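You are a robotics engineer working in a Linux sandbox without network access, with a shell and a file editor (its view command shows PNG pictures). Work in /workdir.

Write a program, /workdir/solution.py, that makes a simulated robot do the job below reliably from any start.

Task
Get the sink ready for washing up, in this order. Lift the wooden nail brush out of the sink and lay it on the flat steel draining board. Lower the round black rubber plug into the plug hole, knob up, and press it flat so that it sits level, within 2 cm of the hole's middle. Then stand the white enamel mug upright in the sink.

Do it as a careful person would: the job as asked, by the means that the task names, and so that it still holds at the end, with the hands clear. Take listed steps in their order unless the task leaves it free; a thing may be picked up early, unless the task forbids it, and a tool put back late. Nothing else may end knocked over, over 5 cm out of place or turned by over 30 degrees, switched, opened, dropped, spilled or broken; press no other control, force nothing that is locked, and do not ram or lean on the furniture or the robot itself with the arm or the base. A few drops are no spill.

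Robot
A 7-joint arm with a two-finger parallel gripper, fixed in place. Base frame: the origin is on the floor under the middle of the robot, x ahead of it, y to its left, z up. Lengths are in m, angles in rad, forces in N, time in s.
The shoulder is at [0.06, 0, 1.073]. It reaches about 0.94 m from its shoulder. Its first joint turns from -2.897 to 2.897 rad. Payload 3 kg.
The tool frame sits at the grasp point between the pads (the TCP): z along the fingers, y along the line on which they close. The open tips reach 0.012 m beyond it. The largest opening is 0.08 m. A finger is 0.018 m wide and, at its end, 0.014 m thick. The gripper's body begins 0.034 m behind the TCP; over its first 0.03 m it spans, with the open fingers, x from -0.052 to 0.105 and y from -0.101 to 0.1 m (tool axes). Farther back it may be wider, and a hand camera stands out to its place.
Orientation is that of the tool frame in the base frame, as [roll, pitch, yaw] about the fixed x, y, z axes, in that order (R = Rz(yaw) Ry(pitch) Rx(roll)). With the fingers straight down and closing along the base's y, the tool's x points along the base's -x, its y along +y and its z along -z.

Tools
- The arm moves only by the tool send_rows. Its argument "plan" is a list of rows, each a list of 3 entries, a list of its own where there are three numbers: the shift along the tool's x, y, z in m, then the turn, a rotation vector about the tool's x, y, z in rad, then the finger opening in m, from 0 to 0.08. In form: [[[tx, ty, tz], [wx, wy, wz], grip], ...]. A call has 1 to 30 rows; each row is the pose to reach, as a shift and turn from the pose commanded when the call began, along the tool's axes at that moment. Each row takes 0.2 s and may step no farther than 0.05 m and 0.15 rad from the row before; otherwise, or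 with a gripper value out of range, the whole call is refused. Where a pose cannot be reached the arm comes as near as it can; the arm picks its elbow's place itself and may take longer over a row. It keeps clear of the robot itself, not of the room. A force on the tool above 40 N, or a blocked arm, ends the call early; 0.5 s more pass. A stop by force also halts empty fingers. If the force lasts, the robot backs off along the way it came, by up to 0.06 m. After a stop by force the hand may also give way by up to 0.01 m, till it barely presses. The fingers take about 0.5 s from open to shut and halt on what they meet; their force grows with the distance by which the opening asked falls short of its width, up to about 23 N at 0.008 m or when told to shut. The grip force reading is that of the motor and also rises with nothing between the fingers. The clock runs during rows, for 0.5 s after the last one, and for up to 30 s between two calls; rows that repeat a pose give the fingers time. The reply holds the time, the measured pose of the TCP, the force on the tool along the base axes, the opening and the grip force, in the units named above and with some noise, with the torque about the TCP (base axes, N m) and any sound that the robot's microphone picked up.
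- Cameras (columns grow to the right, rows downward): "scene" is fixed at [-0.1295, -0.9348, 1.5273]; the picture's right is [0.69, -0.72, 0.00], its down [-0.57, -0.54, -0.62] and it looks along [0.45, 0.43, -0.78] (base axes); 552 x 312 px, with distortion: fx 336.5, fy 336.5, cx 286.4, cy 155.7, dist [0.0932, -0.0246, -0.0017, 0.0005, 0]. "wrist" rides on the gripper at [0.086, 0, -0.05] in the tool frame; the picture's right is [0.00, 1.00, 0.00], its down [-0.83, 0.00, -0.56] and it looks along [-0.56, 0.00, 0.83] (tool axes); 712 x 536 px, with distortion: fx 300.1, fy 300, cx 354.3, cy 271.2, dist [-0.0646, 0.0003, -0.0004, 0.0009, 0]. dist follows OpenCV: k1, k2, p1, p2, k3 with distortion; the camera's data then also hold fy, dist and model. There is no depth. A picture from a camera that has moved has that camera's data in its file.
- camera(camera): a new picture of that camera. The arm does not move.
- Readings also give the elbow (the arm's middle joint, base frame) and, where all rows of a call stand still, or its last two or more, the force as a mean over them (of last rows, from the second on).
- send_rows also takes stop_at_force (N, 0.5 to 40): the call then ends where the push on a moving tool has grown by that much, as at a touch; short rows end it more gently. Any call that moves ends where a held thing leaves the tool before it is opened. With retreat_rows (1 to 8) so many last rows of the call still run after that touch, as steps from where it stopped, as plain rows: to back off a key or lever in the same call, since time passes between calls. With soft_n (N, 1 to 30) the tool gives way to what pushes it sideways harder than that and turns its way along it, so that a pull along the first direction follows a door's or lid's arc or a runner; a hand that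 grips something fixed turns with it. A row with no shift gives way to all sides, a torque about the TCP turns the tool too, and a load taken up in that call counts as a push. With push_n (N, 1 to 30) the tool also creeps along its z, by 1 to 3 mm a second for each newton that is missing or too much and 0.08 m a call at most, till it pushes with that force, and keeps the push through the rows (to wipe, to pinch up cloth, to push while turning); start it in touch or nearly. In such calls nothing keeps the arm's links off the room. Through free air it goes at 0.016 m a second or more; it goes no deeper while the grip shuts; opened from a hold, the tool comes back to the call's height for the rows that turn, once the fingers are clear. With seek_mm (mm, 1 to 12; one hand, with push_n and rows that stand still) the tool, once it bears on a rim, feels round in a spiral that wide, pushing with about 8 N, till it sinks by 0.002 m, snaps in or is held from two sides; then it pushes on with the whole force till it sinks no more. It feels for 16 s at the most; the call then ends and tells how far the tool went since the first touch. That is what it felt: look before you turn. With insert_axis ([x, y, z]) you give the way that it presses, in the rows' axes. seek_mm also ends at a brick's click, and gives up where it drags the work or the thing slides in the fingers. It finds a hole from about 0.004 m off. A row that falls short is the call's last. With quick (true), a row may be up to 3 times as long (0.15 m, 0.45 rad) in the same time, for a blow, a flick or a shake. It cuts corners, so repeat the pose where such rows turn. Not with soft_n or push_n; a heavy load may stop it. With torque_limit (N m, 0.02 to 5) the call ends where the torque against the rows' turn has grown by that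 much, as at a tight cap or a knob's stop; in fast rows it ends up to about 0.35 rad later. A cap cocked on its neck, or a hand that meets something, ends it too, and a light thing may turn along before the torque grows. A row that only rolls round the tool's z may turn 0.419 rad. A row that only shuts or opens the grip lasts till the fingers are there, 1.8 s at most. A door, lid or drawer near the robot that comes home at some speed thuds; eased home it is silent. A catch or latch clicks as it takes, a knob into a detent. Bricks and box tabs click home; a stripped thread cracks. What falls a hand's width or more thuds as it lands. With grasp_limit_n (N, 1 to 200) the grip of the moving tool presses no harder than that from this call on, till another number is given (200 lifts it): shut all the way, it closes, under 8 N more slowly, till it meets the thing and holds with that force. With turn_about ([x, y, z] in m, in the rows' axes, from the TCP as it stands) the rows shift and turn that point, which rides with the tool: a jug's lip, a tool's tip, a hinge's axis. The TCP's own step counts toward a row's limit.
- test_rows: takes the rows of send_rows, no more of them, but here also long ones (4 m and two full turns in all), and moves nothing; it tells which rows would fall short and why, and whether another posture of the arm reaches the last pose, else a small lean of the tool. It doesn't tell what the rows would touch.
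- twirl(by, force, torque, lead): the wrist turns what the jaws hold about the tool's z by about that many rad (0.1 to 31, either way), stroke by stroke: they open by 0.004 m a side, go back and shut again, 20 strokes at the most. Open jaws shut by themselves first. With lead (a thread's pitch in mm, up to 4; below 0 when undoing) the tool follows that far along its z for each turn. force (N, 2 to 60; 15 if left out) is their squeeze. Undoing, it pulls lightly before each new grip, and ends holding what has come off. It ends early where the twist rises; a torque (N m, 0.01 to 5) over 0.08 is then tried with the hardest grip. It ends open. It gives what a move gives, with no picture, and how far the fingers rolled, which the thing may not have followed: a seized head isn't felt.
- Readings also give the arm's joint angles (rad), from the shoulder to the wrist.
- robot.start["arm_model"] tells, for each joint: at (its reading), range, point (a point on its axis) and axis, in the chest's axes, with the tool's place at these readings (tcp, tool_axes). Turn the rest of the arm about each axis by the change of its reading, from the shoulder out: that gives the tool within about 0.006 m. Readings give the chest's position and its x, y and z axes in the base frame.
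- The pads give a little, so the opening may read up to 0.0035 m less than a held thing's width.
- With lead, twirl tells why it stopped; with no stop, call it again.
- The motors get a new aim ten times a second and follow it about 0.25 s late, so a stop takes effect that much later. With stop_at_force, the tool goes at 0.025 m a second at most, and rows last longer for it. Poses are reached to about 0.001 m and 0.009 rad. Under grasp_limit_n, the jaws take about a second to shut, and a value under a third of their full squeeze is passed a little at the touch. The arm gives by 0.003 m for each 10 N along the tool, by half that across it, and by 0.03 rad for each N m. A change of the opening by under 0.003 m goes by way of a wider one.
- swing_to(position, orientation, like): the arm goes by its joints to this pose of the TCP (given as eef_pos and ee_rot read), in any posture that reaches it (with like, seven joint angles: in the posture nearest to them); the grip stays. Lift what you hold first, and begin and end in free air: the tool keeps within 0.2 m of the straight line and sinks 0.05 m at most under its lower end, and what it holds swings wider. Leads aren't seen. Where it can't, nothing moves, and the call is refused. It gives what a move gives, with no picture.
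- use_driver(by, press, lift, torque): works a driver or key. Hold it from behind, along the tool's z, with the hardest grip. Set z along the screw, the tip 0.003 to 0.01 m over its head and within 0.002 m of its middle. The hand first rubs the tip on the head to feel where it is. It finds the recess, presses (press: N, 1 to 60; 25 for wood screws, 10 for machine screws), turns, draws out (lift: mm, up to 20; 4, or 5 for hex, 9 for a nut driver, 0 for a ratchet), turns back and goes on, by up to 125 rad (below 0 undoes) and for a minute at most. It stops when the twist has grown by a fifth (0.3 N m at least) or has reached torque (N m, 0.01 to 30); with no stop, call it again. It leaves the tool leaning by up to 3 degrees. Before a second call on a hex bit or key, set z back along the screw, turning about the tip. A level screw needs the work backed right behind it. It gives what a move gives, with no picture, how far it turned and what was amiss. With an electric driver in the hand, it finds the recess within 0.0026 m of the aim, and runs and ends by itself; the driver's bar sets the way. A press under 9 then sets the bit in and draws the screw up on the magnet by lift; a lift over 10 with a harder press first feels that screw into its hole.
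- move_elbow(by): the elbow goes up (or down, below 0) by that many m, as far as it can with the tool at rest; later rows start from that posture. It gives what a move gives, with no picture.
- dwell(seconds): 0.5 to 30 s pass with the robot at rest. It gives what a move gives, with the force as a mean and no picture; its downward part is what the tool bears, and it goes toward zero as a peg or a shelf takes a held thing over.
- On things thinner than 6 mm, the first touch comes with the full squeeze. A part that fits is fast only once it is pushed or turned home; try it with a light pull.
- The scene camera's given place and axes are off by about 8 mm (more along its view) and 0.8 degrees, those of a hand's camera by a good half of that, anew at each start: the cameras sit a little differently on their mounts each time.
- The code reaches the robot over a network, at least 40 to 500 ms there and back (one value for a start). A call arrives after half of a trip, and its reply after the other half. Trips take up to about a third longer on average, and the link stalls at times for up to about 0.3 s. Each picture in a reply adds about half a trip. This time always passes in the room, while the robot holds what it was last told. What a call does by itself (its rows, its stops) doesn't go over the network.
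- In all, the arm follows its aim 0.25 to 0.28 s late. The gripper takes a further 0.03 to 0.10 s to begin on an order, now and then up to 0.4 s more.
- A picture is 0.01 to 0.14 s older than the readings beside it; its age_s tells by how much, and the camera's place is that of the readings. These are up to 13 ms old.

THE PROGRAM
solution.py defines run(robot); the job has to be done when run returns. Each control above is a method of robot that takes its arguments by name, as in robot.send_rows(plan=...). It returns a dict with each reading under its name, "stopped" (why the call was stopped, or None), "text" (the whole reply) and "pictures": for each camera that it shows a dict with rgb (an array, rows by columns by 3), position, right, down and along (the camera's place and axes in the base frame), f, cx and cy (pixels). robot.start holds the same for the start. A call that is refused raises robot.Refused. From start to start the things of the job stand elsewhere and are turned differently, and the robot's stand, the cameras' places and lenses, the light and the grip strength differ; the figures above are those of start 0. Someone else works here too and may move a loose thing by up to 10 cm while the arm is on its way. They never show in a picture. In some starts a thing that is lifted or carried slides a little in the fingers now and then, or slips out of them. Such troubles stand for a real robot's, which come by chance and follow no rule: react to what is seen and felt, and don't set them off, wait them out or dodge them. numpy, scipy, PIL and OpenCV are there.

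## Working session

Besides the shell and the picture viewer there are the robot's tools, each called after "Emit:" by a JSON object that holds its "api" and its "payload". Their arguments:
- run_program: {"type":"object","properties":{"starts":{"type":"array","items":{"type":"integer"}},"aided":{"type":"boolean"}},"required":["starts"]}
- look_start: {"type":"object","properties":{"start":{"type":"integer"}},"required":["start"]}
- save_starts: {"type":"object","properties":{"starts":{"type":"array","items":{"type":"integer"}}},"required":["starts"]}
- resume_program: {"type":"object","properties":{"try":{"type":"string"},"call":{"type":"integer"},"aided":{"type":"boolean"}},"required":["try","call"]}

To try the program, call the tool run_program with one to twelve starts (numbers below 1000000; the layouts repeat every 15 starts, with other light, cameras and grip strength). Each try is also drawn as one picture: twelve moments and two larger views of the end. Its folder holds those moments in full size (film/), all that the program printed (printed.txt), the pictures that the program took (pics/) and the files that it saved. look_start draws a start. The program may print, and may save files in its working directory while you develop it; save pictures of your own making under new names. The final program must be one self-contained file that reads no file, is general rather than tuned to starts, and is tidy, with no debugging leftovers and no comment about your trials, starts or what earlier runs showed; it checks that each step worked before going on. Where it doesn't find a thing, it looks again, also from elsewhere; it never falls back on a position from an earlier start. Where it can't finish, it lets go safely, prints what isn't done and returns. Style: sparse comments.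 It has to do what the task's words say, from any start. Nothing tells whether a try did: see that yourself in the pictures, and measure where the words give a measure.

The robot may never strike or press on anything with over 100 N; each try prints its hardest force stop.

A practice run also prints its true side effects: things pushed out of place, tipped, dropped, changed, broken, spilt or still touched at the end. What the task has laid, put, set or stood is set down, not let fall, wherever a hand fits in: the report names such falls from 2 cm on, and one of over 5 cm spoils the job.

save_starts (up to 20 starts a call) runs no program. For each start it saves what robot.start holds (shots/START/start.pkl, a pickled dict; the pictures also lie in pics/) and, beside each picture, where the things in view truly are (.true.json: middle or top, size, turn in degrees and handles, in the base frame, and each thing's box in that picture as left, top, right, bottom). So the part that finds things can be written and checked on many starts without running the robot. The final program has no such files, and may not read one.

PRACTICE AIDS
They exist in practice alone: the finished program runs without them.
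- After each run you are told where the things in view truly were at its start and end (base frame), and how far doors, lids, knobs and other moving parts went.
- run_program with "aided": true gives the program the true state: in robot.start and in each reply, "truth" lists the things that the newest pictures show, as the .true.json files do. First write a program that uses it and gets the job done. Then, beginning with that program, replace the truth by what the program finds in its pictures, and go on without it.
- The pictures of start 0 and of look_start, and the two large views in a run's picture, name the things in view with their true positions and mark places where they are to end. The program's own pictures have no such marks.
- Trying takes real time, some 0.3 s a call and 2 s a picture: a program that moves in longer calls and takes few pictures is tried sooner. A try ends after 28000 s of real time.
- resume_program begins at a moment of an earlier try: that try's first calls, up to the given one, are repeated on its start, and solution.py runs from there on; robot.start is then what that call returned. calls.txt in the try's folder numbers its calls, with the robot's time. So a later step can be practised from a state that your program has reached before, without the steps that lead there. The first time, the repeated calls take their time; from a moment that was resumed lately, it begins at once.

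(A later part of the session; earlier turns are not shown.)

Emit:
{"api": "run_program", "payload": {"starts": [13,14,16,17,18,19,21,22,23,24,25,26], "aided": true}}

```text
start 13: the program ran to its end; ended at 159 s after 82 calls; force stops 0; side effects: none; picture: runs/008_start13/film.png
truly, at the start (base frame, m): nail brush middle [0.379, 0.586, 0.657], turned -45.0 degrees; draining board top [0.693, 0.191, 0.794], turned -45.0 degrees; sink plug middle [0.594, 0.177, 0.808], turned -45.0 degrees; plug hole top [0.37, 0.577, 0.632], turned -45.0 degrees; enamel mug middle [0.83, 0.209, 0.834], turned 86.0 degrees; sink top [0.379, 0.586, 0.64], turned -45.0 degrees; tap spout middle [0.532, 0.603, 0.961], turned to 0.0 degrees (shut 0.0, open 40.0); tap lever middle [0.663, 0.578, 0.928], turned to -0.0 degrees (shut 0.0, open 80.0)
truly, at the end (base frame, m): nail brush middle [0.655, 0.318, 0.811], turned -135.0 degrees; draining board top [0.693, 0.191, 0.794], turned -45.0 degrees; sink plug middle [0.37, 0.577, 0.646], turned -49.0 degrees; plug hole top [0.37, 0.577, 0.632], turned -45.0 degrees; enamel mug middle [0.479, 0.462, 0.68], turned 37.0 degrees; sink top [0.379, 0.586, 0.64], turned -45.0 degrees; hand gel pump middle [0.914, 0.379, 1.019], slid to -0.0 (shut 0.0, open 0.012); dish soap cap middle [0.872, 0.43, 0.964], turned -57.0 degrees; foam soap pump middle [0.977, 0.332, 0.947], slid to -0.0 (shut 0.0, open 0.014); hand gel bottle middle [0.918, 0.382, 0.896], turned -45.0 degrees; dish soap bottle middle [0.872, 0.43, 0.876], turned -57.0 degrees
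truly, parts that move: tap spout turns from 0 (shut) to 40 (open) degrees: 0 at the start, 0 to 0 on the way, 0 at the end; tap lever turns from 0 (shut) to 80 (open) degrees: -0 at the start, -0 to -0 on the way, -0 at the end; hand gel pump slides from 0 (shut) to 12 (open) mm: -0 at the start, -0 to -0 on the way, -0 at the end; foam soap pump slides from 0 (shut) to 14 (open) mm: -0 at the start, -0 to -0 on the way, -0 at the end; sink drawer slides from 0 (shut) to 330 (open) mm: 0 at the start, 0 to 0 on the way, 0 at the end; centre sink door turns from 0 (shut) to 100 (open) degrees: 0 at the start, 0 to 0 on the way, 0 at the end
The sink is ready.

start 14: the program ran to its end; ended at 208 s after 95 calls; force stops 0; side effects: none; picture: runs/008_start14/film.png
truly, at the start (base frame, m): nail brush middle [0.682, 0.096, 0.657], turned -90.0 degrees; draining board top [0.625, -0.405, 0.794], turned -90.0 degrees; sink plug middle [0.511, -0.311, 0.808], turned 90.0 degrees; plug hole top [0.67, 0.096, 0.632], turned -90.0 degrees; enamel mug middle [0.628, -0.272, 0.834], turned 56.0 degrees; sink top [0.682, 0.096, 0.64], turned -90.0 degrees; tap spout middle [0.802, 0.0, 0.961], turned to 0.0 degrees (shut 0.0, open 40.0)
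truly, at the end (base frame, m): nail brush middle [0.71, -0.411, 0.811], turned -180.0 degrees; draining board top [0.625, -0.405, 0.794], turned -90.0 degrees; sink plug middle [0.671, 0.096, 0.646], turned 87.0 degrees; plug hole top [0.67, 0.096, 0.632], turned -90.0 degrees; enamel mug middle [0.664, -0.072, 0.68], turned 40.0 degrees; sink top [0.682, 0.096, 0.64], turned -90.0 degrees; sink drawer middle [0.57, -0.421, 0.68], slid to 0.0 (shut 0.0, open 0.33); hand gel pump middle [0.914, -0.429, 1.019], slid to -0.0 (shut 0.0, open 0.012); dish soap cap middle [0.921, -0.363, 0.964], turned -102.0 degrees; foam soap pump middle [0.925, -0.507, 0.947], slid to -0.0 (shut 0.0, open 0.014); hand gel bottle middle [0.919, -0.43, 0.896], turned -90.0 degrees; dish soap bottle middle [0.921, -0.363, 0.876], turned -102.0 degrees
truly, parts that move: tap spout turns from 0 (shut) to 40 (open) degrees: 0 at the start, 0 to 0 on the way, 0 at the end; tap lever turns from 0 (shut) to 80 (open) degrees: -0 at the start, -0 to -0 on the way, -0 at the end; sink drawer slides from 0 (shut) to 330 (open) mm: 0 at the start, 0 to 0 on the way, 0 at the end; hand gel pump slides from 0 (shut) to 12 (open) mm: -0 at the start, -0 to -0 on the way, -0 at the end; foam soap pump slides from 0 (shut) to 14 (open) mm: -0 at the start, -0 to -0 on the way, -0 at the end
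Trying again: the brush slipped out of the fingers.
The sink is ready.

start 16: the program ran to its end; ended at 213 s after 114 calls; force stops 0; side effects: none; picture: runs/008_start16/film.png
truly, at the start (base frame, m): nail brush middle [0.55, -0.344, 0.657], turned -135.0 degrees; draining board top [0.156, -0.658, 0.794], turned -135.0 degrees; sink plug middle [0.141, -0.559, 0.808], turned -135.0 degrees; plug hole top [0.542, -0.335, 0.632], turned -135.0 degrees; enamel mug middle [0.257, -0.671, 0.834], turned 62.0 degrees; sink top [0.55, -0.344, 0.64], turned -135.0 degrees; tap spout middle [0.567, -0.497, 0.961], turned to 0.0 degrees (shut 0.0, open 40.0); tap lever middle [0.543, -0.628, 0.928], turned to -0.0 degrees (shut 0.0, open 80.0)
truly, at the end (base frame, m): nail brush middle [0.082, -0.676, 0.811], turned 135.0 degrees; draining board top [0.156, -0.658, 0.794], turned -135.0 degrees; sink plug middle [0.542, -0.335, 0.646], turned -133.0 degrees; plug hole top [0.542, -0.335, 0.632], turned -135.0 degrees; enamel mug middle [0.395, -0.379, 0.68], turned 107.0 degrees; sink top [0.55, -0.344, 0.64], turned -135.0 degrees; sink drawer middle [0.105, -0.63, 0.68], slid to 0.0 (shut 0.0, open 0.33); hand gel pump middle [0.343, -0.879, 1.019], slid to -0.0 (shut 0.0, open 0.012); dish soap cap middle [0.395, -0.837, 0.964], turned -147.0 degrees; foam soap pump middle [0.296, -0.942, 0.947], slid to -0.0 (shut 0.0, open 0.014); hand gel bottle middle [0.346, -0.883, 0.896], turned -135.0 degrees; dish soap bottle middle [0.395, -0.837, 0.876], turned -147.0 degrees
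truly, parts that move: tap spout turns from 0 (shut) to 40 (open) degrees: 0 at the start, 0 to 0 on the way, 0 at the end; tap lever turns from 0 (shut) to 80 (open) degrees: -0 at the start, -0 to -0 on the way, -0 at the end; sink drawer slides from 0 (shut) to 330 (open) mm: 0 at the start, 0 to 0 on the way, 0 at the end; hand gel pump slides from 0 (shut) to 12 (open) mm: -0 at the start, -0 to -0 on the way, -0 at the end; foam soap pump slides from 0 (shut) to 14 (open) mm: -0 at the start, -0 to -0 on the way, -0 at the end
The sink is ready.

start 17: the program ran to its end; ended at 163 s after 81 calls; force stops 0; side effects: none; picture: runs/008_start17/film.png
truly, at the start (base frame, m): nail brush middle [0.379, 0.515, 0.657], turned -45.0 degrees; draining board top [0.693, 0.12, 0.794], turned -45.0 degrees; sink plug middle [0.665, 0.105, 0.808], turned 136.0 degrees; plug hole top [0.371, 0.506, 0.632], turned -45.0 degrees; enamel mug middle [0.821, 0.083, 0.834], turned 63.0 degrees; sink top [0.379, 0.515, 0.64], turned -45.0 degrees; tap spout middle [0.532, 0.532, 0.961], turned to 0.0 degrees (shut 0.0, open 40.0); tap lever middle [0.664, 0.507, 0.928], turned to -0.0 degrees (shut 0.0, open 80.0); sponge tray middle [0.756, 0.447, 0.825], turned -43.0 degrees; yellow sponge middle [0.775, 0.419, 0.817]
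truly, at the end (base frame, m): nail brush middle [0.658, 0.245, 0.811], turned -135.0 degrees; draining board top [0.693, 0.12, 0.794], turned -45.0 degrees; sink plug middle [0.37, 0.507, 0.646], turned 151.0 degrees; plug hole top [0.371, 0.506, 0.632], turned -45.0 degrees; enamel mug middle [0.454, 0.387, 0.68], turned 48.0 degrees; sink top [0.379, 0.515, 0.64], turned -45.0 degrees; hand gel pump middle [0.914, 0.308, 1.019], slid to -0.0 (shut 0.0, open 0.012); dish soap cap middle [0.873, 0.359, 0.964], turned -57.0 degrees; foam soap pump middle [0.977, 0.261, 0.947], slid to -0.0 (shut 0.0, open 0.014); hand gel bottle middle [0.918, 0.311, 0.896], turned -45.0 degrees; dish soap bottle middle [0.873, 0.359, 0.876], turned -57.0 degrees
truly, parts that move: tap spout turns from 0 (shut) to 40 (open) degrees: 0 at the start, 0 to 0 on the way, 0 at the end; tap lever turns from 0 (shut) to 80 (open) degrees: -0 at the start, -0 to -0 on the way, -0 at the end; hand gel pump slides from 0 (shut) to 12 (open) mm: -0 at the start, -0 to -0 on the way, -0 at the end; foam soap pump slides from 0 (shut) to 14 (open) mm: -0 at the start, -0 to -0 on the way, -0 at the end
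The sink is ready.

start 18: the program ran to its end; ended at 179 s after 81 calls; force stops 0; side effects: none; picture: runs/008_start18/film.png
truly, at the start (base frame, m): nail brush middle [0.414, 0.55, 0.657], turned -45.0 degrees; draining board top [0.728, 0.156, 0.794], turned -45.0 degrees; sink plug middle [0.595, 0.152, 0.808], turned 135.0 degrees; plug hole top [0.406, 0.542, 0.632], turned -45.0 degrees; enamel mug middle [0.7, 0.219, 0.834], turned -108.0 degrees; sink top [0.414, 0.55, 0.64], turned -45.0 degrees
truly, at the end (base frame, m): nail brush middle [0.704, 0.042, 0.811], turned -135.0 degrees; draining board top [0.728, 0.156, 0.794], turned -45.0 degrees; sink plug middle [0.406, 0.542, 0.646], turned 135.0 degrees; plug hole top [0.406, 0.542, 0.632], turned -45.0 degrees; enamel mug middle [0.497, 0.405, 0.68], turned -123.0 degrees; sink top [0.414, 0.55, 0.64], turned -45.0 degrees; hand gel pump middle [0.949, 0.343, 1.019], slid to -0.0 (shut 0.0, open 0.012); dish soap cap middle [0.908, 0.395, 0.964], turned -57.0 degrees; foam soap pump middle [1.012, 0.296, 0.947], slid to -0.0 (shut 0.0, open 0.014); hand gel bottle middle [0.953, 0.347, 0.896], turned -45.0 degrees; dish soap bottle middle [0.908, 0.395, 0.876], turned -57.0 degrees
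truly, parts that move: tap spout turns from 0 (shut) to 40 (open) degrees: 0 at the start, 0 to 0 on the way, 0 at the end; tap lever turns from 0 (shut) to 80 (open) degrees: -0 at the start, -0 to -0 on the way, -0 at the end; hand gel pump slides from 0 (shut) to 12 (open) mm: -0 at the start, -0 to -0 on the way, -0 at the end; foam soap pump slides from 0 (shut) to 14 (open) mm: -0 at the start, -0 to -0 on the way, -0 at the end
The sink is ready.

start 19: the program ran to its end; ended at 187 s after 83 calls; force stops 0; side effects: none; picture: runs/008_start19/film.png
truly, at the start (base frame, m): nail brush middle [0.238, 0.656, 0.657], turned -45.0 degrees; draining board top [0.552, 0.262, 0.794], turned -45.0 degrees; sink plug middle [0.453, 0.247, 0.808], turned -45.0 degrees; plug hole top [0.229, 0.648, 0.632], turned -45.0 degrees; enamel mug middle [0.729, 0.297, 0.834], turned -136.0 degrees; sink top [0.238, 0.656, 0.64], turned -45.0 degrees; tap spout middle [0.391, 0.673, 0.961], turned to 0.0 degrees (shut 0.0, open 40.0)
truly, at the end (base frame, m): nail brush middle [0.514, 0.387, 0.811], turned -135.0 degrees; draining board top [0.552, 0.262, 0.794], turned -45.0 degrees; sink plug middle [0.229, 0.647, 0.646], turned -45.0 degrees; plug hole top [0.229, 0.648, 0.632], turned -45.0 degrees; enamel mug middle [0.331, 0.53, 0.68], turned -151.0 degrees; sink top [0.238, 0.656, 0.64], turned -45.0 degrees; hand gel pump middle [0.773, 0.449, 1.019], slid to -0.0 (shut 0.0, open 0.012); dish soap cap middle [0.731, 0.501, 0.964], turned -57.0 degrees; foam soap pump middle [0.835, 0.402, 0.947], slid to -0.0 (shut 0.0, open 0.014); hand gel bottle middle [0.777, 0.452, 0.896], turned -45.0 degrees; dish soap bottle middle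 [0.731, 0.501, 0.876], turned -57.0 degrees
truly, parts that move: tap spout turns from 0 (shut) to 40 (open) degrees: 0 at the start, 0 to 0 on the way, 0 at the end; tap lever turns from 0 (shut) to 80 (open) degrees: -0 at the start, -0 to -0 on the way, -0 at the end; hand gel pump slides from 0 (shut) to 12 (open) mm: -0 at the start, -0 to -0 on the way, -0 at the end; foam soap pump slides from 0 (shut) to 14 (open) mm: -0 at the start, -0 to -0 on the way, -0 at the end
The sink is ready.

start 21: the program ran to its end; ended at 237 s after 113 calls; force stops 0; side effects: none; picture: runs/008_start21/film.png
truly, at the start (base frame, m): nail brush middle [0.379, 0.586, 0.657], turned -45.0 degrees; draining board top [0.693, 0.191, 0.794], turned -45.0 degrees; sink plug middle [0.594, 0.177, 0.808], turned -45.0 degrees; plug hole top [0.37, 0.577, 0.632], turned -45.0 degrees; enamel mug middle [0.693, 0.229, 0.834], turned 39.0 degrees; sink top [0.379, 0.586, 0.64], turned -45.0 degrees; tap spout middle [0.532, 0.603, 0.961], turned to 0.0 degrees (shut 0.0, open 40.0)
truly, at the end (base frame, m): nail brush middle [0.715, 0.064, 0.811], turned -135.0 degrees; draining board top [0.693, 0.191, 0.794], turned -45.0 degrees; sink plug middle [0.37, 0.577, 0.646], turned -31.0 degrees; plug hole top [0.37, 0.577, 0.632], turned -45.0 degrees; enamel mug middle [0.527, 0.53, 0.68], turned 41.0 degrees; sink top [0.379, 0.586, 0.64], turned -45.0 degrees; sink drawer middle [0.665, 0.141, 0.68], slid to 0.0 (shut 0.0, open 0.33); hand gel pump middle [0.914, 0.379, 1.019], slid to -0.0 (shut 0.0, open 0.012); dish soap cap middle [0.872, 0.43, 0.964], turned -57.0 degrees; foam soap pump middle [0.977, 0.332, 0.947], slid to -0.0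 (shut 0.0, open 0.014); hand gel bottle middle [0.918, 0.382, 0.896], turned -45.0 degrees; dish soap bottle middle [0.872, 0.43, 0.876], turned -57.0 degrees
truly, parts that move: tap spout turns from 0 (shut) to 40 (open) degrees: 0 at the start, 0 to 0 on the way, 0 at the end; tap lever turns from 0 (shut) to 80 (open) degrees: -0 at the start, -0 to -0 on the way, -0 at the end; sink drawer slides from 0 (shut) to 330 (open) mm: 0 at the start, 0 to 0 on the way, 0 at the end; hand gel pump slides from 0 (shut) to 12 (open) mm: -0 at the start, -0 to -0 on the way, -0 at the end; foam soap pump slides from 0 (shut) to 14 (open) mm: -0 at the start, -0 to -0 on the way, -0 at the end; centre sink door turns from 0 (shut) to 100 (open) degrees: 0 at the start, 0 to 0 on the way, 0 at the end; stickered sink door turns from 0 (shut) to 88 (open) degrees: 0 at the start, 0 to 0 on the way, 0 at the end
Trying again: stopped in row 17: the arm was blocked; the commanded pose is now the measured one.
The sink is ready.

start 22: the program ran to its end; ended at 80 s after 28 calls; force stops 0; side effects: none; picture: runs/008_start22/film.png
truly, at the start (base frame, m): nail brush middle [0.682, 0.196, 0.657], turned -90.0 degrees; draining board top [0.625, -0.305, 0.794], turned -90.0 degrees; sink plug middle [0.545, -0.245, 0.808], turned -90.0 degrees; plug hole top [0.67, 0.196, 0.632], turned -90.0 degrees; enamel mug middle [0.676, -0.286, 0.834], turned 1.0 degrees; sink top [0.682, 0.196, 0.64], turned -90.0 degrees
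truly, at the end (base frame, m): nail brush middle [0.682, 0.196, 0.657], turned -90.0 degrees; draining board top [0.625, -0.305, 0.794], turned -90.0 degrees; sink plug middle [0.545, -0.245, 0.808], turned -90.0 degrees; plug hole top [0.67, 0.196, 0.632], turned -90.0 degrees; enamel mug middle [0.676, -0.286, 0.834], turned 1.0 degrees; sink top [0.682, 0.196, 0.64], turned -90.0 degrees; sink drawer middle [0.57, -0.321, 0.68], slid to 0.0 (shut 0.0, open 0.33); hand gel pump middle [0.914, -0.329, 1.019], slid to -0.0 (shut 0.0, open 0.012); dish soap cap middle [0.921, -0.263, 0.964], turned -102.0 degrees; foam soap pump middle [0.925, -0.406, 0.947], slid to -0.0 (shut 0.0, open 0.014); hand gel bottle middle [0.919, -0.33, 0.896], turned -90.0 degrees; dish soap bottle middle [0.921, -0.263, 0.876], turned -102.0 degrees
truly, parts that move: tap spout turns from 0 (shut) to 40 (open) degrees: 0 at the start, 0 to 0 on the way, 0 at the end; tap lever turns from 0 (shut) to 80 (open) degrees: -0 at the start, -0 to -0 on the way, -0 at the end; sink drawer slides from 0 (shut) to 330 (open) mm: 0 at the start, 0 to 0 on the way, 0 at the end; hand gel pump slides from 0 (shut) to 12 (open) mm: -0 at the start, -0 to -0 on the way, -0 at the end; foam soap pump slides from 0 (shut) to 14 (open) mm: -0 at the start, -0 to -0 on the way, -0 at the end
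Giving up: the mug is nowhere to be seen.
Not done: the brush is not laid on the draining board; the plug is not pressed into the plug hole; the mug is not standing in the sink.

start 23: the program ran to its end; ended at 166 s after 82 calls; force stops 0; side effects: none; picture: runs/008_start23/film.png
truly, at the start (base frame, m): nail brush middle [0.682, 0.196, 0.657], turned -90.0 degrees; draining board top [0.625, -0.305, 0.794], turned -90.0 degrees; sink plug middle [0.545, -0.245, 0.808], turned -90.0 degrees; plug hole top [0.67, 0.196, 0.632], turned -90.0 degrees; enamel mug middle [0.495, -0.398, 0.834], turned 114.0 degrees; sink top [0.682, 0.196, 0.64], turned -90.0 degrees; tap spout middle [0.802, 0.1, 0.961], turned to 0.0 degrees (shut 0.0, open 40.0); tap lever middle [0.878, -0.011, 0.928], turned to -0.0 degrees (shut 0.0, open 80.0)
truly, at the end (base frame, m): nail brush middle [0.685, -0.189, 0.811], turned 180.0 degrees; draining board top [0.625, -0.305, 0.794], turned -90.0 degrees; sink plug middle [0.67, 0.196, 0.646], turned -91.0 degrees; plug hole top [0.67, 0.196, 0.632], turned -90.0 degrees; enamel mug middle [0.607, 0.069, 0.68], turned 114.0 degrees; sink top [0.682, 0.196, 0.64], turned -90.0 degrees; sink drawer middle [0.57, -0.321, 0.68], slid to 0.0 (shut 0.0, open 0.33); hand gel pump middle [0.914, -0.329, 1.019], slid to -0.0 (shut 0.0, open 0.012); dish soap cap middle [0.921, -0.263, 0.964], turned -102.0 degrees; foam soap pump middle [0.925, -0.407, 0.947], slid to -0.0 (shut 0.0, open 0.014); hand gel bottle middle [0.919, -0.33, 0.896], turned -90.0 degrees; dish soap bottle middle [0.921, -0.263, 0.876], turned -102.0 degrees
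truly, parts that move: tap spout turns from 0 (shut) to 40 (open) degrees: 0 at the start, 0 to 0 on the way, 0 at the end; tap lever turns from 0 (shut) to 80 (open) degrees: -0 at the start, -0 to -0 on the way, -0 at the end; sink drawer slides from 0 (shut) to 330 (open) mm: 0 at the start, 0 to 0 on the way, 0 at the end; hand gel pump slides from 0 (shut) to 12 (open) mm: -0 at the start, -0 to -0 on the way, -0 at the end; foam soap pump slides from 0 (shut) to 14 (open) mm: -0 at the start, -0 to -0 on the way, -0 at the end
The sink is ready.

start 24: the program ran to its end; ended at 169 s after 83 calls; force stops 0; side effects: none; picture: runs/008_start24/film.png
truly, at the start (base frame, m): nail brush middle [0.379, 0.656, 0.657], turned -45.0 degrees; draining board top [0.693, 0.262, 0.794], turned -45.0 degrees; sink plug middle [0.594, 0.247, 0.808], turned -45.0 degrees; plug hole top [0.371, 0.648, 0.632], turned -45.0 degrees; enamel mug middle [0.713, 0.437, 0.834], turned 144.0 degrees; sink top [0.379, 0.656, 0.64], turned -45.0 degrees
truly, at the end (base frame, m): nail brush middle [0.729, 0.234, 0.811], turned -90.0 degrees; draining board top [0.693, 0.262, 0.794], turned -45.0 degrees; sink plug middle [0.371, 0.647, 0.646], turned -45.0 degrees; plug hole top [0.371, 0.648, 0.632], turned -45.0 degrees; enamel mug middle [0.458, 0.554, 0.68], turned 86.0 degrees; sink top [0.379, 0.656, 0.64], turned -45.0 degrees; sink drawer middle [0.666, 0.211, 0.68], slid to 0.0 (shut 0.0, open 0.33); hand gel pump middle [0.914, 0.449, 1.019], slid to -0.0 (shut 0.0, open 0.012); dish soap cap middle [0.873, 0.501, 0.964], turned -57.0 degrees; foam soap pump middle [0.977, 0.402, 0.947], slid to -0.0 (shut 0.0, open 0.014);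 hand gel bottle middle [0.918, 0.452, 0.896], turned -45.0 degrees; dish soap bottle middle [0.873, 0.501, 0.876], turned -57.0 degrees
truly, parts that move: tap spout turns from 0 (shut) to 40 (open) degrees: 0 at the start, 0 to 0 on the way, 0 at the end; tap lever turns from 0 (shut) to 80 (open) degrees: -0 at the start, -0 to -0 on the way, -0 at the end; sink drawer slides from 0 (shut) to 330 (open) mm: 0 at the start, 0 to 0 on the way, 0 at the end; hand gel pump slides from 0 (shut) to 12 (open) mm: -0 at the start, -0 to -0 on the way, -0 at the end; foam soap pump slides from 0 (shut) to 14 (open) mm: -0 at the start, -0 to -0 on the way, -0 at the end
The sink is ready.

start 25: the program ran to its end; ended at 185 s after 86 calls; force stops 0; side effects: none; picture: runs/008_start25/film.png
truly, at the start (base frame, m): nail brush middle [0.732, 0.146, 0.657], turned -90.0 degrees; draining board top [0.675, -0.355, 0.794], turned -90.0 degrees; sink plug middle [0.643, -0.263, 0.808], turned -90.0 degrees; plug hole top [0.72, 0.146, 0.632], turned -90.0 degrees; enamel mug middle [0.613, -0.465, 0.834], turned 103.0 degrees; sink top [0.732, 0.146, 0.64], turned -90.0 degrees
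truly, at the end (base frame, m): nail brush middle [0.739, -0.344, 0.811], turned -135.0 degrees; draining board top [0.675, -0.355, 0.794], turned -90.0 degrees; sink plug middle [0.72, 0.147, 0.646], turned -91.0 degrees; plug hole top [0.72, 0.146, 0.632], turned -90.0 degrees; enamel mug middle [0.652, 0.014, 0.68], turned 133.0 degrees; sink top [0.732, 0.146, 0.64], turned -90.0 degrees; sink drawer middle [0.62, -0.371, 0.68], slid to 0.0 (shut 0.0, open 0.33); hand gel pump middle [0.964, -0.379, 1.019], slid to -0.0 (shut 0.0, open 0.012); dish soap cap middle [0.971, -0.313, 0.964], turned -102.0 degrees; foam soap pump middle [0.975, -0.456, 0.947], slid to -0.0 (shut 0.0, open 0.014); hand gel bottle middle [0.969, -0.38, 0.896], turned -90.0 degrees; dish soap bottle middle [0.971, -0.313, 0.876], turned -102.0 degrees
truly, parts that move: tap spout turns from 0 (shut) to 40 (open) degrees: 0 at the start, 0 to 0 on the way, 0 at the end; tap lever turns from 0 (shut) to 80 (open) degrees: -0 at the start, -0 to -0 on the way, -0 at the end; sink drawer slides from 0 (shut) to 330 (open) mm: 0 at the start, 0 to 0 on the way, 0 at the end; hand gel pump slides from 0 (shut) to 12 (open) mm: -0 at the start, -0 to -0 on the way, -0 at the end; foam soap pump slides from 0 (shut) to 14 (open) mm: -0 at the start, -0 to -0 on the way, -0 at the end
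The sink is ready.

start 26: the program ran to its end; ended at 180 s after 79 calls; force stops 0; side effects: none; picture: runs/008_start26/film.png
truly, at the start (base frame, m): nail brush middle [0.55, -0.344, 0.657], turned -135.0 degrees; draining board top [0.156, -0.658, 0.794], turned -135.0 degrees; sink plug middle [0.112, -0.673, 0.808], turned 134.0 degrees; plug hole top [0.542, -0.335, 0.632], turned -135.0 degrees; enamel mug middle [0.255, -0.611, 0.834], turned 26.0 degrees; sink top [0.55, -0.344, 0.64], turned -135.0 degrees; tap spout middle [0.567, -0.497, 0.961], turned to 0.0 degrees (shut 0.0, open 40.0); tap lever middle [0.543, -0.628, 0.928], turned to -0.0 degrees (shut 0.0, open 80.0)
truly, at the end (base frame, m): nail brush middle [0.111, -0.51, 0.811], turned -135.0 degrees; draining board top [0.156, -0.658, 0.794], turned -135.0 degrees; sink plug middle [0.542, -0.335, 0.646], turned 104.0 degrees; plug hole top [0.542, -0.335, 0.632], turned -135.0 degrees; enamel mug middle [0.401, -0.38, 0.68], turned 85.0 degrees; sink top [0.55, -0.344, 0.64], turned -135.0 degrees; hand gel pump middle [0.343, -0.879, 1.019], slid to -0.0 (shut 0.0, open 0.012); dish soap cap middle [0.395, -0.837, 0.964], turned -147.0 degrees; foam soap pump middle [0.296, -0.941, 0.947], slid to -0.0 (shut 0.0, open 0.014); hand gel bottle middle [0.346, -0.883, 0.896], turned -135.0 degrees; dish soap bottle middle [0.395, -0.837, 0.876], turned -147.0 degrees
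truly, parts that move: tap spout turns from 0 (shut) to 40 (open) degrees: 0 at the start, 0 to 0 on the way, 0 at the end; tap lever turns from 0 (shut) to 80 (open) degrees: -0 at the start, -0 to -0 on the way, -0 at the end; hand gel pump slides from 0 (shut) to 12 (open) mm: -0 at the start, -0 to -0 on the way, -0 at the end; foam soap pump slides from 0 (shut) to 14 (open) mm: -0 at the start, -0 to -0 on the way, -0 at the end
The sink is ready.
```

```bash
cd /workdir; grep -v glide runs/008_start22/trace.txt; echo; cat runs/008_start21/trace.txt | cut -c1-170 | sed -n 20,140p; tail -n 100 runs/008_start21/calls.txt | cut -c1-150 | head -5
```

```text
   6.8 pic 1
   6.8 hole True 0.30 [0. 0. 0. 0. 0. 0.] terr [1.9 3.5 0. ]
  12.8 pic 2
  12.8 find plug [0.4493, -0.1382, 0.794, 0.0] 0.98 terr [ 9.5 -0.1] tilt 0 cpu 0.4
  12.8 find plug [0.4425, -0.1372, 0.794, 0.0] 0.73 terr [2.7 0.9] tilt 0 cpu 0.8
  12.8 find mug [0.4993, -0.0147, 0.794, 0.0] 0.22 terr [18.8  8.2] tilt 0 cpu 0.4
  12.8 find mug [0.4845, -0.0175, 0.794, 0.0] 0.15 terr [4.  5.5] tilt 0 cpu 0.6
  16.4 grip 0.08 0.0801 0.1
  16.4 pic 3
  16.4 find mug [0.4841, -0.0176, 0.794, 0.0] 0.15 terr [3.7 5.3] tilt 0 cpu 0.7
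  22.2 pic 4
  22.2 find mug [-0.0904, 0.1404, 0.64, 0.0] 0.05 terr [-570.8  163.3] tilt 0 cpu 0.5
  27.1 pic 5
  27.1 find mug [0.4896, -0.0181, 0.794, 0.0] 0.20 terr [9.2 4.8] tilt 0 cpu 0.5
  32.2 pic 6
  32.2 find mug [0.0043, 0.1081, 0.64, 0.0] 0.06 terr [-476.2  131.1] tilt 0 cpu 0.4
  37.6 pic 7
  37.6 find mug [0.4725, -0.016, 0.794, 0.0] 0.19 terr [-8.  7.] tilt 0 cpu 0.5
  44.4 pic 8
  44.4 find mug [0.0134, 0.1018, 0.64, 0.0] 0.07 terr [-467.1  124.7] tilt 0 cpu 0.5
  50.5 pic 9
  50.5 find mug [0.4854, -0.0154, 0.794, 0.0] 0.15 terr [4.9 7.6] tilt 0 cpu 0.4
  57.8 pic 10
  57.8 find mug [-0.1857, -0.0976, 0.64, 0.0] 0.06 terr [-666.2  -74.7] tilt 0 cpu 0.4
  64.0 pic 11
  64.0 find mug [0.485, -0.0109, 0.794, 0.0] 0.20 terr [ 4.5 12.1] tilt 0 cpu 0.4
  71.2 pic 12
  71.2 find mug [0.0038, 0.1139, 0.64, 0.0] 0.06 terr [-476.7  136.8] tilt 0 cpu 0.3

  36.0 glide [0.0, -0.07, 0.78, 170.0, 0.0, 0.0] err [-0.6, 1.2, 0.6, -0.1, -5.0, 3.6]  [0.0, 0.1, -0.6] 0.0803
  36.0 pic 5
  36.0 hole True 0.37 [-3.3  3.6 -3.1 -0.1  1.8 -0.8] terr [ 0.5 -1.6  0. ]
  36.0 find brush [0.0001, -0.0006, 0.64, 0.4] 0.87 terr [ 0.7 -3. ] tilt 0 cpu 0.1
  38.0 grip 0.08 0.0803 0.0
  38.0 choose [0.0001, -0.0006, 0.665, 180.4, 9.7, 0.0] cpu 0.0
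  39.9 glide [0.0001, -0.0006, 0.71, 180.4, 9.7, 0.0] err [-1.8, 1.0, -0.9, 2.1, 1.0, -0.4]  [0.1, 0.1, -0.7] 0.0803
  39.9 pic 6
  39.9 find brush [0.0031, 0.0026, 0.64, 0.4] 0.89 terr [3.7 0.3] tilt 0 cpu 0.1
  39.9 choose [0.0031, 0.0026, 0.665, 180.4, 9.7, 0.0] cpu 0.0
  42.0 grip 0.068 0.0681 0.1
  43.2 glide [0.0031, 0.0026, 0.71, 180.4, 9.7, 0.0] err [0.6, -1.2, 1.0, 2.1, 1.0, -0.4]  [-0.6, -0.4, 0.4] 0.0681
  46.6 glide [0.0031, 0.0026, 0.665, 180.4, 9.7, 0.0] err [1.2, -0.6, -0.1, 2.1, 1.0, -0.4]  [-0.3, 0.0, 0.9] 0.0681
  48.1 grip 0.0 0.0354 30.0
  49.7 glide [0.0044, 0.0021, 0.7, 180.4, 9.8, -0.0] err [1.7, 0.4, 1.1, 0.0, 0.0, 0.0]  [0.9, -0.3, -0.9] 0.0354
  49.7 choose [0.606, -0.1333, 0.819, 90.0, 9.8, 0.0] cpu 0.0
  49.7 route 0.02 3 cpu 6.1
  59.6 glide [0.0061, -0.12, 0.859, 180.4, 9.8, -0.0] err [-3.1, 1.0, -2.2, 0.0, 0.0, 0.0]  [-0.2, 0.3, -0.4] 0.0354
  65.1 glide [0.606, -0.1333, 0.98, 90.0, 9.8, 0.0] err [2.6, -3.9, -0.3, 0.2, 5.0, 1.6]  [0.3, -0.2, -0.8] 0.0354
  67.1 glide [0.606, -0.1333, 0.859, 90.0, 9.8, 0.0] err [-1.7, 2.2, 1.3, -1.8, 2.0, -1.6]  [-0.6, -0.2, -0.1] 0.0354
  67.1 pic 7
  67.1 find plug [0.4508, -0.1365, 0.794, 0.0] 0.61 terr [10.1 -1.7] tilt 0 cpu 0.3
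  67.1 find mug [0.558, -0.1139, 0.794, 0.0] 0.07 terr [ 85.7 -69.9] tilt 0 cpu 0.1
  69.3 glide [0.606, -0.1333, 0.859, 90.0, 9.8, 0.0] err [0.9, -0.2, -0.0, -1.8, 2.0, -1.6]  [0.7, 0.5, -0.9] 0.0354
  74.7 glide [0.606, -0.1333, 0.811, 90.0, 9.8, 0.0] err [0.4, -0.3, 8.2, 0.2, -5.0, 0.4] TOUCH [0.5, 0.3, 0.5] 0.0354
  74.7 touch_down above 0.2
  76.1 grip 0.068 0.0678 0.1
  77.9 glide [0.6064, -0.1337, 0.8642, 90.0, 9.5, 0.0] err [-0.6, -0.2, 0.1, 0.0, 0.0, 0.0]  [0.4, 0.1, -0.1] 0.0678
  79.3 grip 0.08 0.0799 0.0
  79.3 pic 8
  79.3 find brush [0.6078, -0.1296, 0.794, 90.0] 0.91 terr [ 1.6 -0.5] tilt 0 cpu 0.2
  81.3 grip 0.08 0.0799 0.0
  81.3 choose [0.4508, -0.1365, 0.8145, 75.0, -18.9, -0.0] cpu 0.1
  83.8 glide [0.4508, -0.1365, 0.8859, 75.0, -18.9, 0.0] err [0.1, 0.6, 1.5, -2.0, -0.0, -0.4]  [1.0, -0.8, -0.2] 0.0799
  83.8 pic 9
  83.8 find plug [0.4421, -0.1351, 0.794, 0.0] 0.93 terr [ 1.4 -0.3] tilt 0 cpu 0.4
  83.8 choose [0.4421, -0.1351, 0.8145, 75.0, -18.9, -0.0] cpu 0.1
  86.0 glide [0.4421, -0.1351, 0.8859, 75.0, -18.9, 0.0] err [1.0, -0.4, -2.1, -0.0, -0.0, 0.4]  [0.4, 0.1, 0.6] 0.0799
  86.0 pic 10
  86.0 find plug [0.4419, -0.1351, 0.794, 0.0] 0.89 terr [ 1.2 -0.3] tilt 0 cpu 0.4
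  86.0 choose [0.4419, -0.1351, 0.8145, 75.0, -18.9, -0.0] cpu 0.1
  88.6 grip 0.032 0.0317 0.1
  89.9 glide [0.4419, -0.1351, 0.8595, 75.0, -18.9, 0.0] err [-1.5, -0.7, 0.1, -2.0, 0.0, -0.6]  [-0.4, 0.4, -0.6] 0.0317
  91.1 glide [0.4419, -0.1351, 0.8395, 75.0, -18.9, 0.0] err [1.2, -0.1, -0.7, 7.0, 0.0, 0.6]  [0.6, -1.0, 0.0] 0.0317
  92.3 glide [0.4419, -0.1351, 0.8395, 75.0, -18.9, 0.0] err [-0.6, -0.5, -0.6, -2.0, 0.0, 0.4]  [-0.3, 0.6, 0.6] 0.0317
  93.6 glide [0.4419, -0.1351, 0.8395, 75.0, -18.9, 0.0] err [-0.3, 0.2, 0.6, -2.0, 0.0, 0.4]  [0.4, 0.4, 0.2] 0.0317
  94.8 glide [0.4419, -0.1351, 0.8395, 75.0, -18.9, 0.0] err [-0.3, 0.4, -0.3, -2.0, 0.0, 0.4]  [0.8, -0.3, -0.4] 0.0317
  99.3 glide [0.4419, -0.1351, 0.8065, 75.0, -18.9, -0.0] err [0.4, 1.1, 10.5, -2.0, 0.0, 0.4] TOUCH [-0.1, 0.4, 0.1] 0.0317
 100.7 glide [0.4419, -0.1351, 0.8065, 75.0, -18.9, -0.0] err [0.2, 0.6, 10.5, -2.0, 0.0, 0.4] TOUCH [0.0, -0.8, 1.1] 0.0317
 100.7 touch_down above 2.5
 101.9 glide [0.4421, -0.1345, 0.8185, 74.9, -18.9, 0.0] err [0.7, -0.4, -0.6, 0.0, 0.0, 0.0]  [-0.2, -0.5, -0.9] 0.0317
 103.1 glide [0.4421, -0.1345, 0.8185, 74.9, -18.9, 0.0] err [0.7, -0.6, 0.2, 0.0, 0.0, 0.0]  [0.1, -1.1, 0.1] 0.0317
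 104.4 glide [0.4421, -0.1345, 0.8185, 74.9, -18.9, 0.0] err [-0.5, 0.2, -0.9, 0.0, 0.0, 0.0]  [-0.6, -0.6, -0.5] 0.0317
 105.6 glide [0.4421, -0.1345, 0.8185, 74.9, -18.9, 0.0] err [-0.2, 0.4, 0.3, 0.0, 0.0, 0.0]  [-0.7, 0.7, -0.4] 0.0317
 107.0 grip 0.0 0.019 29.4
 108.6 glide [0.4419, -0.1342, 0.8539, 75.4, -18.9, -0.0] err [1.1, -0.7, -1.2, 0.0, 0.0, 0.0]  [0.8, 0.2, -0.9] 0.019
 112.3 glide [0.14, -0.07, 0.8527, 90.0, -18.9, 0.0] err [0.0, 2.1, 4.0, -3.8, -2.0, 0.6]  [0.1, 0.1, -0.5] 0.019
 114.6 glide [0.09, -0.0541, 0.7049, 90.0, -18.9, 0.0] err [-1.7, -1.5, -2.5, -3.8, -2.0, 0.6]  [0.6, 0.3, 0.3] 0.019
 114.6 pic 11
 114.6 hole True 0.59 [-1.8  3.5 -9.9 -5.  -4.1 -3.3] terr [ 0.9 -0.   0. ]
 114.6 held [0.8 0.6 0. ] 1.10 terr [0.5 1.1 0. ] tilt 0
 116.5 glide [0.09, -0.0541, 0.7049, 90.0, -19.0, 0.0] err [0.2, 0.2, -0.2, 5.2, 2.0, 0.6]  [-0.2, 0.1, 0.2] 0.019
 120.7 choose [0.14, 0.0109, 0.6649, 90.0, -19.4, 0.0] cpu 0.1
 124.3 glide [0.14, 0.0109, 0.7049, 90.0, -19.4, 0.0] err [1.4, -0.5, -1.7, 3.2, 0.0, 3.6]  [-0.3, 0.2, -0.6] 0.019
 129.5 glide [0.14, 0.0109, 0.6569, 90.0, -19.4, 0.0] err [-2.0, 0.5, 8.5, -5.8, 0.0, 1.6] TOUCH [0.0, 0.2, 0.3] 0.0187
 129.5 touch_down above 0.5
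 130.9 grip 0.032 0.0317 0.0
 132.7 glide [0.138, 0.0114, 0.7104, 89.9, -19.1, -0.3] err [-0.0, -0.7, 0.5, 0.0, -2.0, 0.0]  [-0.2, -0.4, 0.0] 0.0317
 134.4 grip 0.08 0.08 0.0
 134.4 pic 12
 134.4 find plug [0.1389, 0.0106, 0.64, 0.0] 1.03 terr [0.5 0.7] tilt 0 cpu 0.3
 134.4 recovered
 136.4 grip 0.08 0.08 0.1
 136.4 choose [0.1389, 0.0106, 0.6605, 90.0, 0.0, 0.0] cpu 0.0
 138.3 glide [0.1389, 0.0106, 0.7055, 90.0, 0.0, 0.0] err [-0.2, 0.5, -0.4, -3.8, 0.0, -0.4]  [0.1, 0.0, -0.3] 0.08
 138.3 pic 13
 138.3 find plug [0.1384, 0.0101, 0.64, 0.0] 1.15 terr [0.  0.2] tilt 0 cpu 0.3
 138.3 choose [0.1384, 0.0101, 0.6605, 90.0, 0.0, 0.0] cpu 0.1
 140.8 grip 0.032 0.0319 0.1
 142.1 glide [0.1384, 0.0101, 0.6855, 90.0, 0.0, 0.0] err [1.5, 0.5, 0.7, 5.2, 0.0, 0.4]  [-1.6, 0.7, 0.0] 0.0319
 143.3 glide [0.1384, 0.0101, 0.6855, 90.0, 0.0, 0.0] err [-0.4, -0.2, -0.8, -3.8, 0.0, 0.4]  [0.0, -0.8, -0.4] 0.0319
 144.5 glide [0.1384, 0.0101, 0.6855, 90.0, 0.0, 0.0] err [-0.3, -0.2, 0.1, 5.2, 0.0, -0.6]  [0.7, -0.8, -0.6] 0.0319
 145.7 glide [0.1384, 0.0101, 0.6855, 90.0, 0.0, 0.0] err [-0.4, -0.1, 0.1, -3.8, 0.0, -0.6]  [1.1, -0.3, -0.1] 0.0319
 150.4 glide [0.1384, 0.0101, 0.6525, 90.0, 0.0, 0.0] err [0.6, 1.1, 8.2, -3.8, 0.0, -0.6] TOUCH [0.0, -1.3, 0.5] 0.0319
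 150.4 touch_down above 0.2
 151.6 glide [0.1389, 0.0112, 0.6622, 89.8, 0.0, -0.0] err [-0.5, -1.1, -0.6, 0.0, 0.0, 0.0]  [-0.3, -1.5, 0.5] 0.0319
 152.9 glide [0.1389, 0.0112, 0.6622, 89.8, 0.0, -0.0] err [0.2, 0.2, -0.3, 0.0, 0.0, 0.0]  [-0.7, -0.6, 1.2] 0.0319
 154.3 grip 0.0 0.0191 30.0
 155.9 glide [0.1389, 0.0114, 0.697, 90.3, 0.0, -0.1] err [0.6, 0.6, 1.3, 0.0, -0.0, 2.2]  [0.8, 0.6, -0.3] 0.0191
 157.6 glide [0.09, -0.0537, 0.702, 90.0, 0.0, 0.0] err [-1.2, 1.3, -1.3, -4.8, -2.0, 1.6]  [0.7, -0.4, 0.4] 0.0191
 157.6 pic 14
 157.6 hole True 0.59 [-1.7  3.4 -9.8 -5.4 -4.3 -4.1] terr [0.9 0.  0. ]
 157.6 held [0.5 0.7 0. ] 1.00 terr [0.4 0.7 0.2] tilt 0
 160.4 glide [-0.0005, -0.06, 0.724, 89.7, -0.1, 0.1] err [2.1, -1.5, -1.0, 0.0, 0.0, 0.0]  [0.1, 0.5, 0.4] 0.0191
 161.8 glide [-0.0005, -0.0114, 0.724, 90.0, 0.0, 0.0] err [-1.6, -1.6, 3.1, -4.8, -2.0, 1.6]  [-0.7, -0.2, -0.4] 0.0191
 161.8 pic 15
 161.8 hole True 0.62 [ -2.    3.4 -10.1  -5.7  -3.3  -4.7] terr [0.8 0.1 0. ]
 164.1 glide [-0.0005, -0.0114, 0.67, 90.0, 0.0, 0.0] err [1.5, 0.7, -2.1, 3.2, -2.0, 1.6]  [0.0, 0.2, -0.4] 0.0191
 165.3 glide [-0.0005, -0.0114, 0.67, 90.0, 0.0, 0.0] err [0.1, 0.4, 0.3, 3.2, 4.0, -5.6]  [0.5, -0.5, -1.0] 0.0191
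 166.6 glide [-0.0005, -0.0114, 0.67, 90.0, 0.0, 0.0] err [-0.4, -0.5, 0.0, -4.8, -2.0, 1.6]  [-0.1, -0.5, 0.7] 0.0191
 167.8 glide [-0.0005, -0.0114, 0.67, 90.0, 0.0, 0.0] err [-0.3, -0.6, -0.3, 3.2, -2.0, 1.6]  [0.0, -0.5, 0.0] 0.0191
 171.1 glide [-0.0005, -0.0114, 0.646, 90.0, 0.0, 0.0] err [-1.4, 1.3, 14.5, 3.2, -2.0, 1.6] TOUCH [-0.6, -0.4, -0.5] 0.0191
 173.8 glide [-0.0005, -0.0114, 0.646, 90.0, 0.0, 0.0] err [0.3, 0.4, 8.0, 3.2, -2.0, 1.6] TOUCH [-0.4, 0.6, 0.5] 0.0191
 173.8 touch_down above 0.0
 175.3 grip 0.032 0.0317 0.0
 177.8 glide [-0.0002, -0.011, 0.6445, 90.2, -0.1, 0.1] err [-1.1, -0.6, 8.0, -0.0, 2.0, -2.2] TOUCH [-0.7, -1.3, 3.5] 0.0317
 177.8 touch_down above 0.0
 179.9 glide [-0.0013, -0.0116, 0.7125, 90.2, 0.0, -0.0] err [0.2, 1.3, 1.0, 0.0, 0.0, 0.0]  [0.5, 0.3, -0.2] 0.0317
 181.5 grip 0.08 0.08 0.0
 181.5 pic 16
 181.5 find plug [-0.0005, -0.0115, 0.632, 0.0] 1.13 terr [0.3 0.6] tilt 0 cpu 0.2
 183.4 grip 0.08 0.08 0.0
 183.4 choose [0.437, -0.0675, 0.857, 120.0, 0.0, 0.0] cpu 0.0
 185.6 glide [-0.0012, -0.06, 0.74, 90.2, 0.0, -0.0] err [-1.3, -0.3, -0.9, 0.0, 0.0, 0.0]  [0.0, 0.2, -0.6] 0.08
 190.2 glide [0.437, -0.12, 0.912, 90.2, 0.0, -0.0] err [1.0, 0.6, -0.3, 0.0, 0.0, 0.0]  [-0.2, -0.1, 0.1] 0.08
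 192.7 glide [0.437, -0.0675, 0.912, 120.0, 0.0, 0.0] err [1.4, -2.4, 0.7, -5.4, 3.0, -3.6]  [-0.2, 0.1, 0.1] 0.08
 192.7 pic 17
 192.7 find mug [0.473, -0.0457, 0.794, 0.0] 0.59 terr [ 1.  -0.1] tilt 0 cpu 0.3
 192.7 choose [0.513, -0.0457, 0.857, 90.0, 0.0, 0.0] cpu 0.0
 195.0 grip 0.034 0.0342 0.0
 197.4 glide [0.513, -0.0457, 0.912, 90.0, 0.0, 0.0] err [-2.6, 0.8, -0.9, 3.2, 2.0, 3.6]  [0.4, -0.2, 0.7] 0.0342
14 40.2 s camera
15 42.0 s send_rows
16 43.2 s send_rows
17 46.6 s send_rows
18 48.1 s send_rows
```

```bash
cd /workdir; sed -n 18,75p runs/008_start14/trace.txt | cut -c1-170; cat dev/mont.py; ls runs/008_start22/pics
```

```text
  30.9 glide [-0.0104, -0.0706, 0.7799, 95.1, -0.1, 0.1] err [-0.4, 0.3, -0.7, 2.3, 1.5, -1.4]  [-0.1, 0.8, -0.4] 0.0798
  35.2 glide [0.0, -0.07, 0.78, 170.0, 0.0, 0.0] err [0.5, 0.0, 0.0, -1.7, -4.0, 1.6]  [0.6, 0.2, 0.7] 0.0798
  35.2 glide [0.0, -0.07, 0.78, 170.0, 0.0, 0.0] err [0.5, 0.0, 0.0, -1.7, -4.0, 1.6]  [0.6, 0.2, 0.7] 0.0798
  35.2 pic 5
  35.2 hole True 0.37 [-1.2  2.6 -0.8  3.4 -1.9 -2.9] terr [-0.  -0.1  0. ]
  35.2 find brush [-0.0019, 0.001, 0.64, 0.7] 0.81 terr [-1.9  0.9] tilt 0 cpu 0.2
  37.4 grip 0.08 0.0798 0.1
  37.4 choose [-0.0019, 0.001, 0.665, 180.7, 9.7, 0.0] cpu 0.0
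  39.4 glide [-0.0019, 0.001, 0.71, 180.7, 9.7, 0.0] err [1.0, 0.7, 0.2, 1.3, -1.0, -3.6]  [0.4, -0.5, -0.2] 0.0798
  39.4 pic 6
  39.4 find brush [-0.0011, 0.0004, 0.64, 0.0] 0.81 terr [-1.1  0.3] tilt 0 cpu 0.1
  39.4 choose [-0.0011, 0.0004, 0.665, 180.0, 9.7, 0.0] cpu 0.1
  42.0 grip 0.068 0.0682 0.1
  45.5 glide [-0.0011, 0.0004, 0.665, 180.0, 9.7, 0.0] err [-1.5, -1.2, 0.3, -3.2, -1.0, 5.6]  [0.5, 0.3, 0.2] 0.0682
  47.0 grip 0.0 0.0354 23.0
  51.1 grip 0.068 0.0677 0.0
  52.6 grip 0.08 0.0799 0.1
  54.7 glide [-0.0016, -0.0011, 0.7502, 179.8, 9.7, 0.3] err [1.3, 0.4, 0.1, 0.0, 0.0, 0.0]  [-1.0, 0.1, 0.2] 0.0799
  54.7 recovered
  55.9 grip 0.08 0.0799 0.0
  57.8 glide [-0.0003, -0.06, 0.7502, 179.8, 9.7, 0.3] err [0.8, 0.7, 1.6, 0.0, 0.0, -2.0]  [-0.2, -0.5, -1.1] 0.0799
  62.6 glide [0.0, -0.11, 0.9, 90.0, 0.0, 0.0] err [-2.8, -0.6, -2.3, -0.6, 2.0, -1.6]  [0.0, -0.3, -0.5] 0.0799
  62.6 pic 7
  62.6 find brush [-0.0035, -0.004, 0.64, 166.7] 0.84 terr [0.5 0.9] tilt 0 cpu 0.1
  64.6 grip 0.08 0.0799 0.0
  64.6 choose [-0.0035, -0.004, 0.665, 166.7, 0.0, 0.0] cpu 0.0
  69.0 glide [-0.0028, -0.06, 0.74, 166.7, 0.0, 0.0] err [0.5, 0.3, 1.1, -1.3, 0.0, 3.6]  [-0.2, -0.1, -0.5] 0.0799
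  70.6 glide [-0.0035, -0.004, 0.71, 166.7, 0.0, 0.0] err [0.0, -0.5, -0.9, -1.3, -2.0, -3.6]  [0.1, -0.3, -0.6] 0.0799
  70.6 pic 8
  70.6 find brush [-0.0031, -0.0046, 0.64, 163.8] 0.77 terr [0.9 0.3] tilt 0 cpu 0.2
  70.6 choose [-0.0031, -0.0046, 0.665, 163.8, 0.0, 0.0] cpu 0.1
  73.0 grip 0.068 0.0677 0.1
  74.3 glide [-0.0031, -0.0046, 0.71, 163.8, 0.0, 0.0] err [-0.3, -0.0, 0.6, 3.7, -2.0, -4.6]  [-0.4, 0.1, 0.7] 0.0677
  77.7 glide [-0.0031, -0.0046, 0.665, 163.8, 0.0, 0.0] err [-0.5, 0.7, 0.2, -5.3, 2.0, 4.6]  [-0.4, 1.2, -0.1] 0.0677
  79.7 grip 0.0 0.0358 22.7
  81.5 glide [-0.0036, -0.0041, 0.7001, 163.5, 0.1, 0.3] err [0.1, -0.4, -0.4, 0.0, 0.0, 0.0]  [0.2, -0.8, -0.5] 0.0358
  81.5 choose [0.506, 0.0286, 0.8191, 90.0, 0.1, 0.0] cpu 0.1
  81.5 route 0.02 4 cpu 2.2
  86.7 glide [-0.0035, -0.06, 0.6997, 163.5, 0.1, 0.3] err [1.1, -1.2, 0.1, 2.0, -0.0, -0.0]  [0.8, -0.3, -0.8] 0.0358
  91.0 glide [0.14, -0.07, 0.92, 90.0, 0.1, 0.0] err [-0.2, 1.8, 1.0, 8.6, 3.0, 0.4]  [0.5, -0.4, -1.1] 0.0358
  94.8 glide [0.506, 0.0286, 0.92, 90.0, 0.1, 0.0] err [0.5, -3.5, -0.6, -6.6, -4.0, -5.6]  [0.1, -0.2, -1.0] 0.0358
  96.5 glide [0.506, 0.0286, 0.8591, 90.0, 0.1, 0.0] err [-1.8, 1.5, -0.3, 1.6, 0.0, 3.6]  [0.0, 0.1, -0.1] 0.0358
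  96.5 pic 9
  96.5 find plug [0.5258, -0.0276, 0.794, 0.0] 0.08 terr [118.7 143.3] tilt 0 cpu 0.3
  96.5 find mug [0.4804, -0.0162, 0.794, 0.0] 0.06 terr [99.1 46.6] tilt 0 cpu 0.1
 102.8 glide [0.506, 0.0286, 0.8111, 90.0, 0.1, 0.0] err [1.4, -0.3, 7.8, 1.6, -2.0, 3.6] TOUCH [-0.5, 0.2, 0.7] 0.0358
 102.8 touch_down above -0.2
 104.4 grip 0.068 0.0676 0.1
 106.2 glide [0.5074, 0.0284, 0.8638, 90.1, 0.0, 0.2] err [-1.1, 0.7, -0.1, -0.0, 0.0, 0.0]  [0.9, -0.1, 0.6] 0.0676
 107.8 grip 0.08 0.0798 0.1
 107.8 pic 10
 107.8 find brush [0.5075, 0.0274, 0.794, 90.7] 0.80 terr [ 0.5 -0.7] tilt 0 cpu 0.1
 109.7 grip 0.08 0.0798 0.1
 109.7 choose [0.4084, -0.1712, 0.8145, 90.0, 0.0, 0.0] cpu 0.0
 112.0 glide [0.5063, -0.12, 0.8636, 90.1, 0.0, 0.2] err [-0.2, -0.5, 2.5, 0.0, 0.0, 0.0]  [0.1, 0.3, -0.5] 0.0798
 113.8 glide [0.4084, -0.1712, 0.8595, 90.0, 0.0, 0.0] err [-0.6, 0.0, -2.1, 1.6, 5.0, -1.6]  [-0.6, -0.6, 0.4] 0.0798
 113.8 pic 11
 113.8 find plug [0.407, -0.171, 0.794, 0.0] 1.00 terr [-0.  -0.1] tilt 0 cpu 0.2
import sys,cv2,numpy as np
out=sys.argv[1];cols=int(sys.argv[2]);sc=float(sys.argv[3]);fs=sys.argv[4:]
ims=[]
for f in fs:
    im=cv2.imread(f);im=cv2.resize(im,(int(712*sc),int(536*sc)),interpolation=cv2.INTER_AREA if sc<1 else cv2.INTER_CUBIC)
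    cv2.putText(im,f.split('/')[-1][:-4],(5,18),0,0.55,(0,255,255),1);ims.append(im)
while len(ims)%cols: ims.append(np.zeros_like(ims[0]))
cv2.imwrite(out,np.vstack([np.hstack(ims[i:i+cols]) for i in range(0,len(ims),cols)]))
000_scene.json
000_scene.png
000_wrist.json
000_wrist.png
003_wrist.json
003_wrist.png
006_wrist.json
006_wrist.png
008_wrist.json
008_wrist.png
011_wrist.json
011_wrist.png
013_wrist.json
013_wrist.png
016_wrist.json
016_wrist.png
019_wrist.json
019_wrist.png
022_wrist.json
022_wrist.png
025_wrist.json
025_wrist.png
029_wrist.json
029_wrist.png
032_wrist.json
032_wrist.png
036_wrist.json
036_wrist.png
```

```bash
cd /workdir; P=runs/008_start22/pics; python3 dev/mont.py /tmp/m.png 2 1 $P/003_wrist.png $P/006_wrist.png $P/013_wrist.png $P/025_wrist.png
```

```text
(no output)
```

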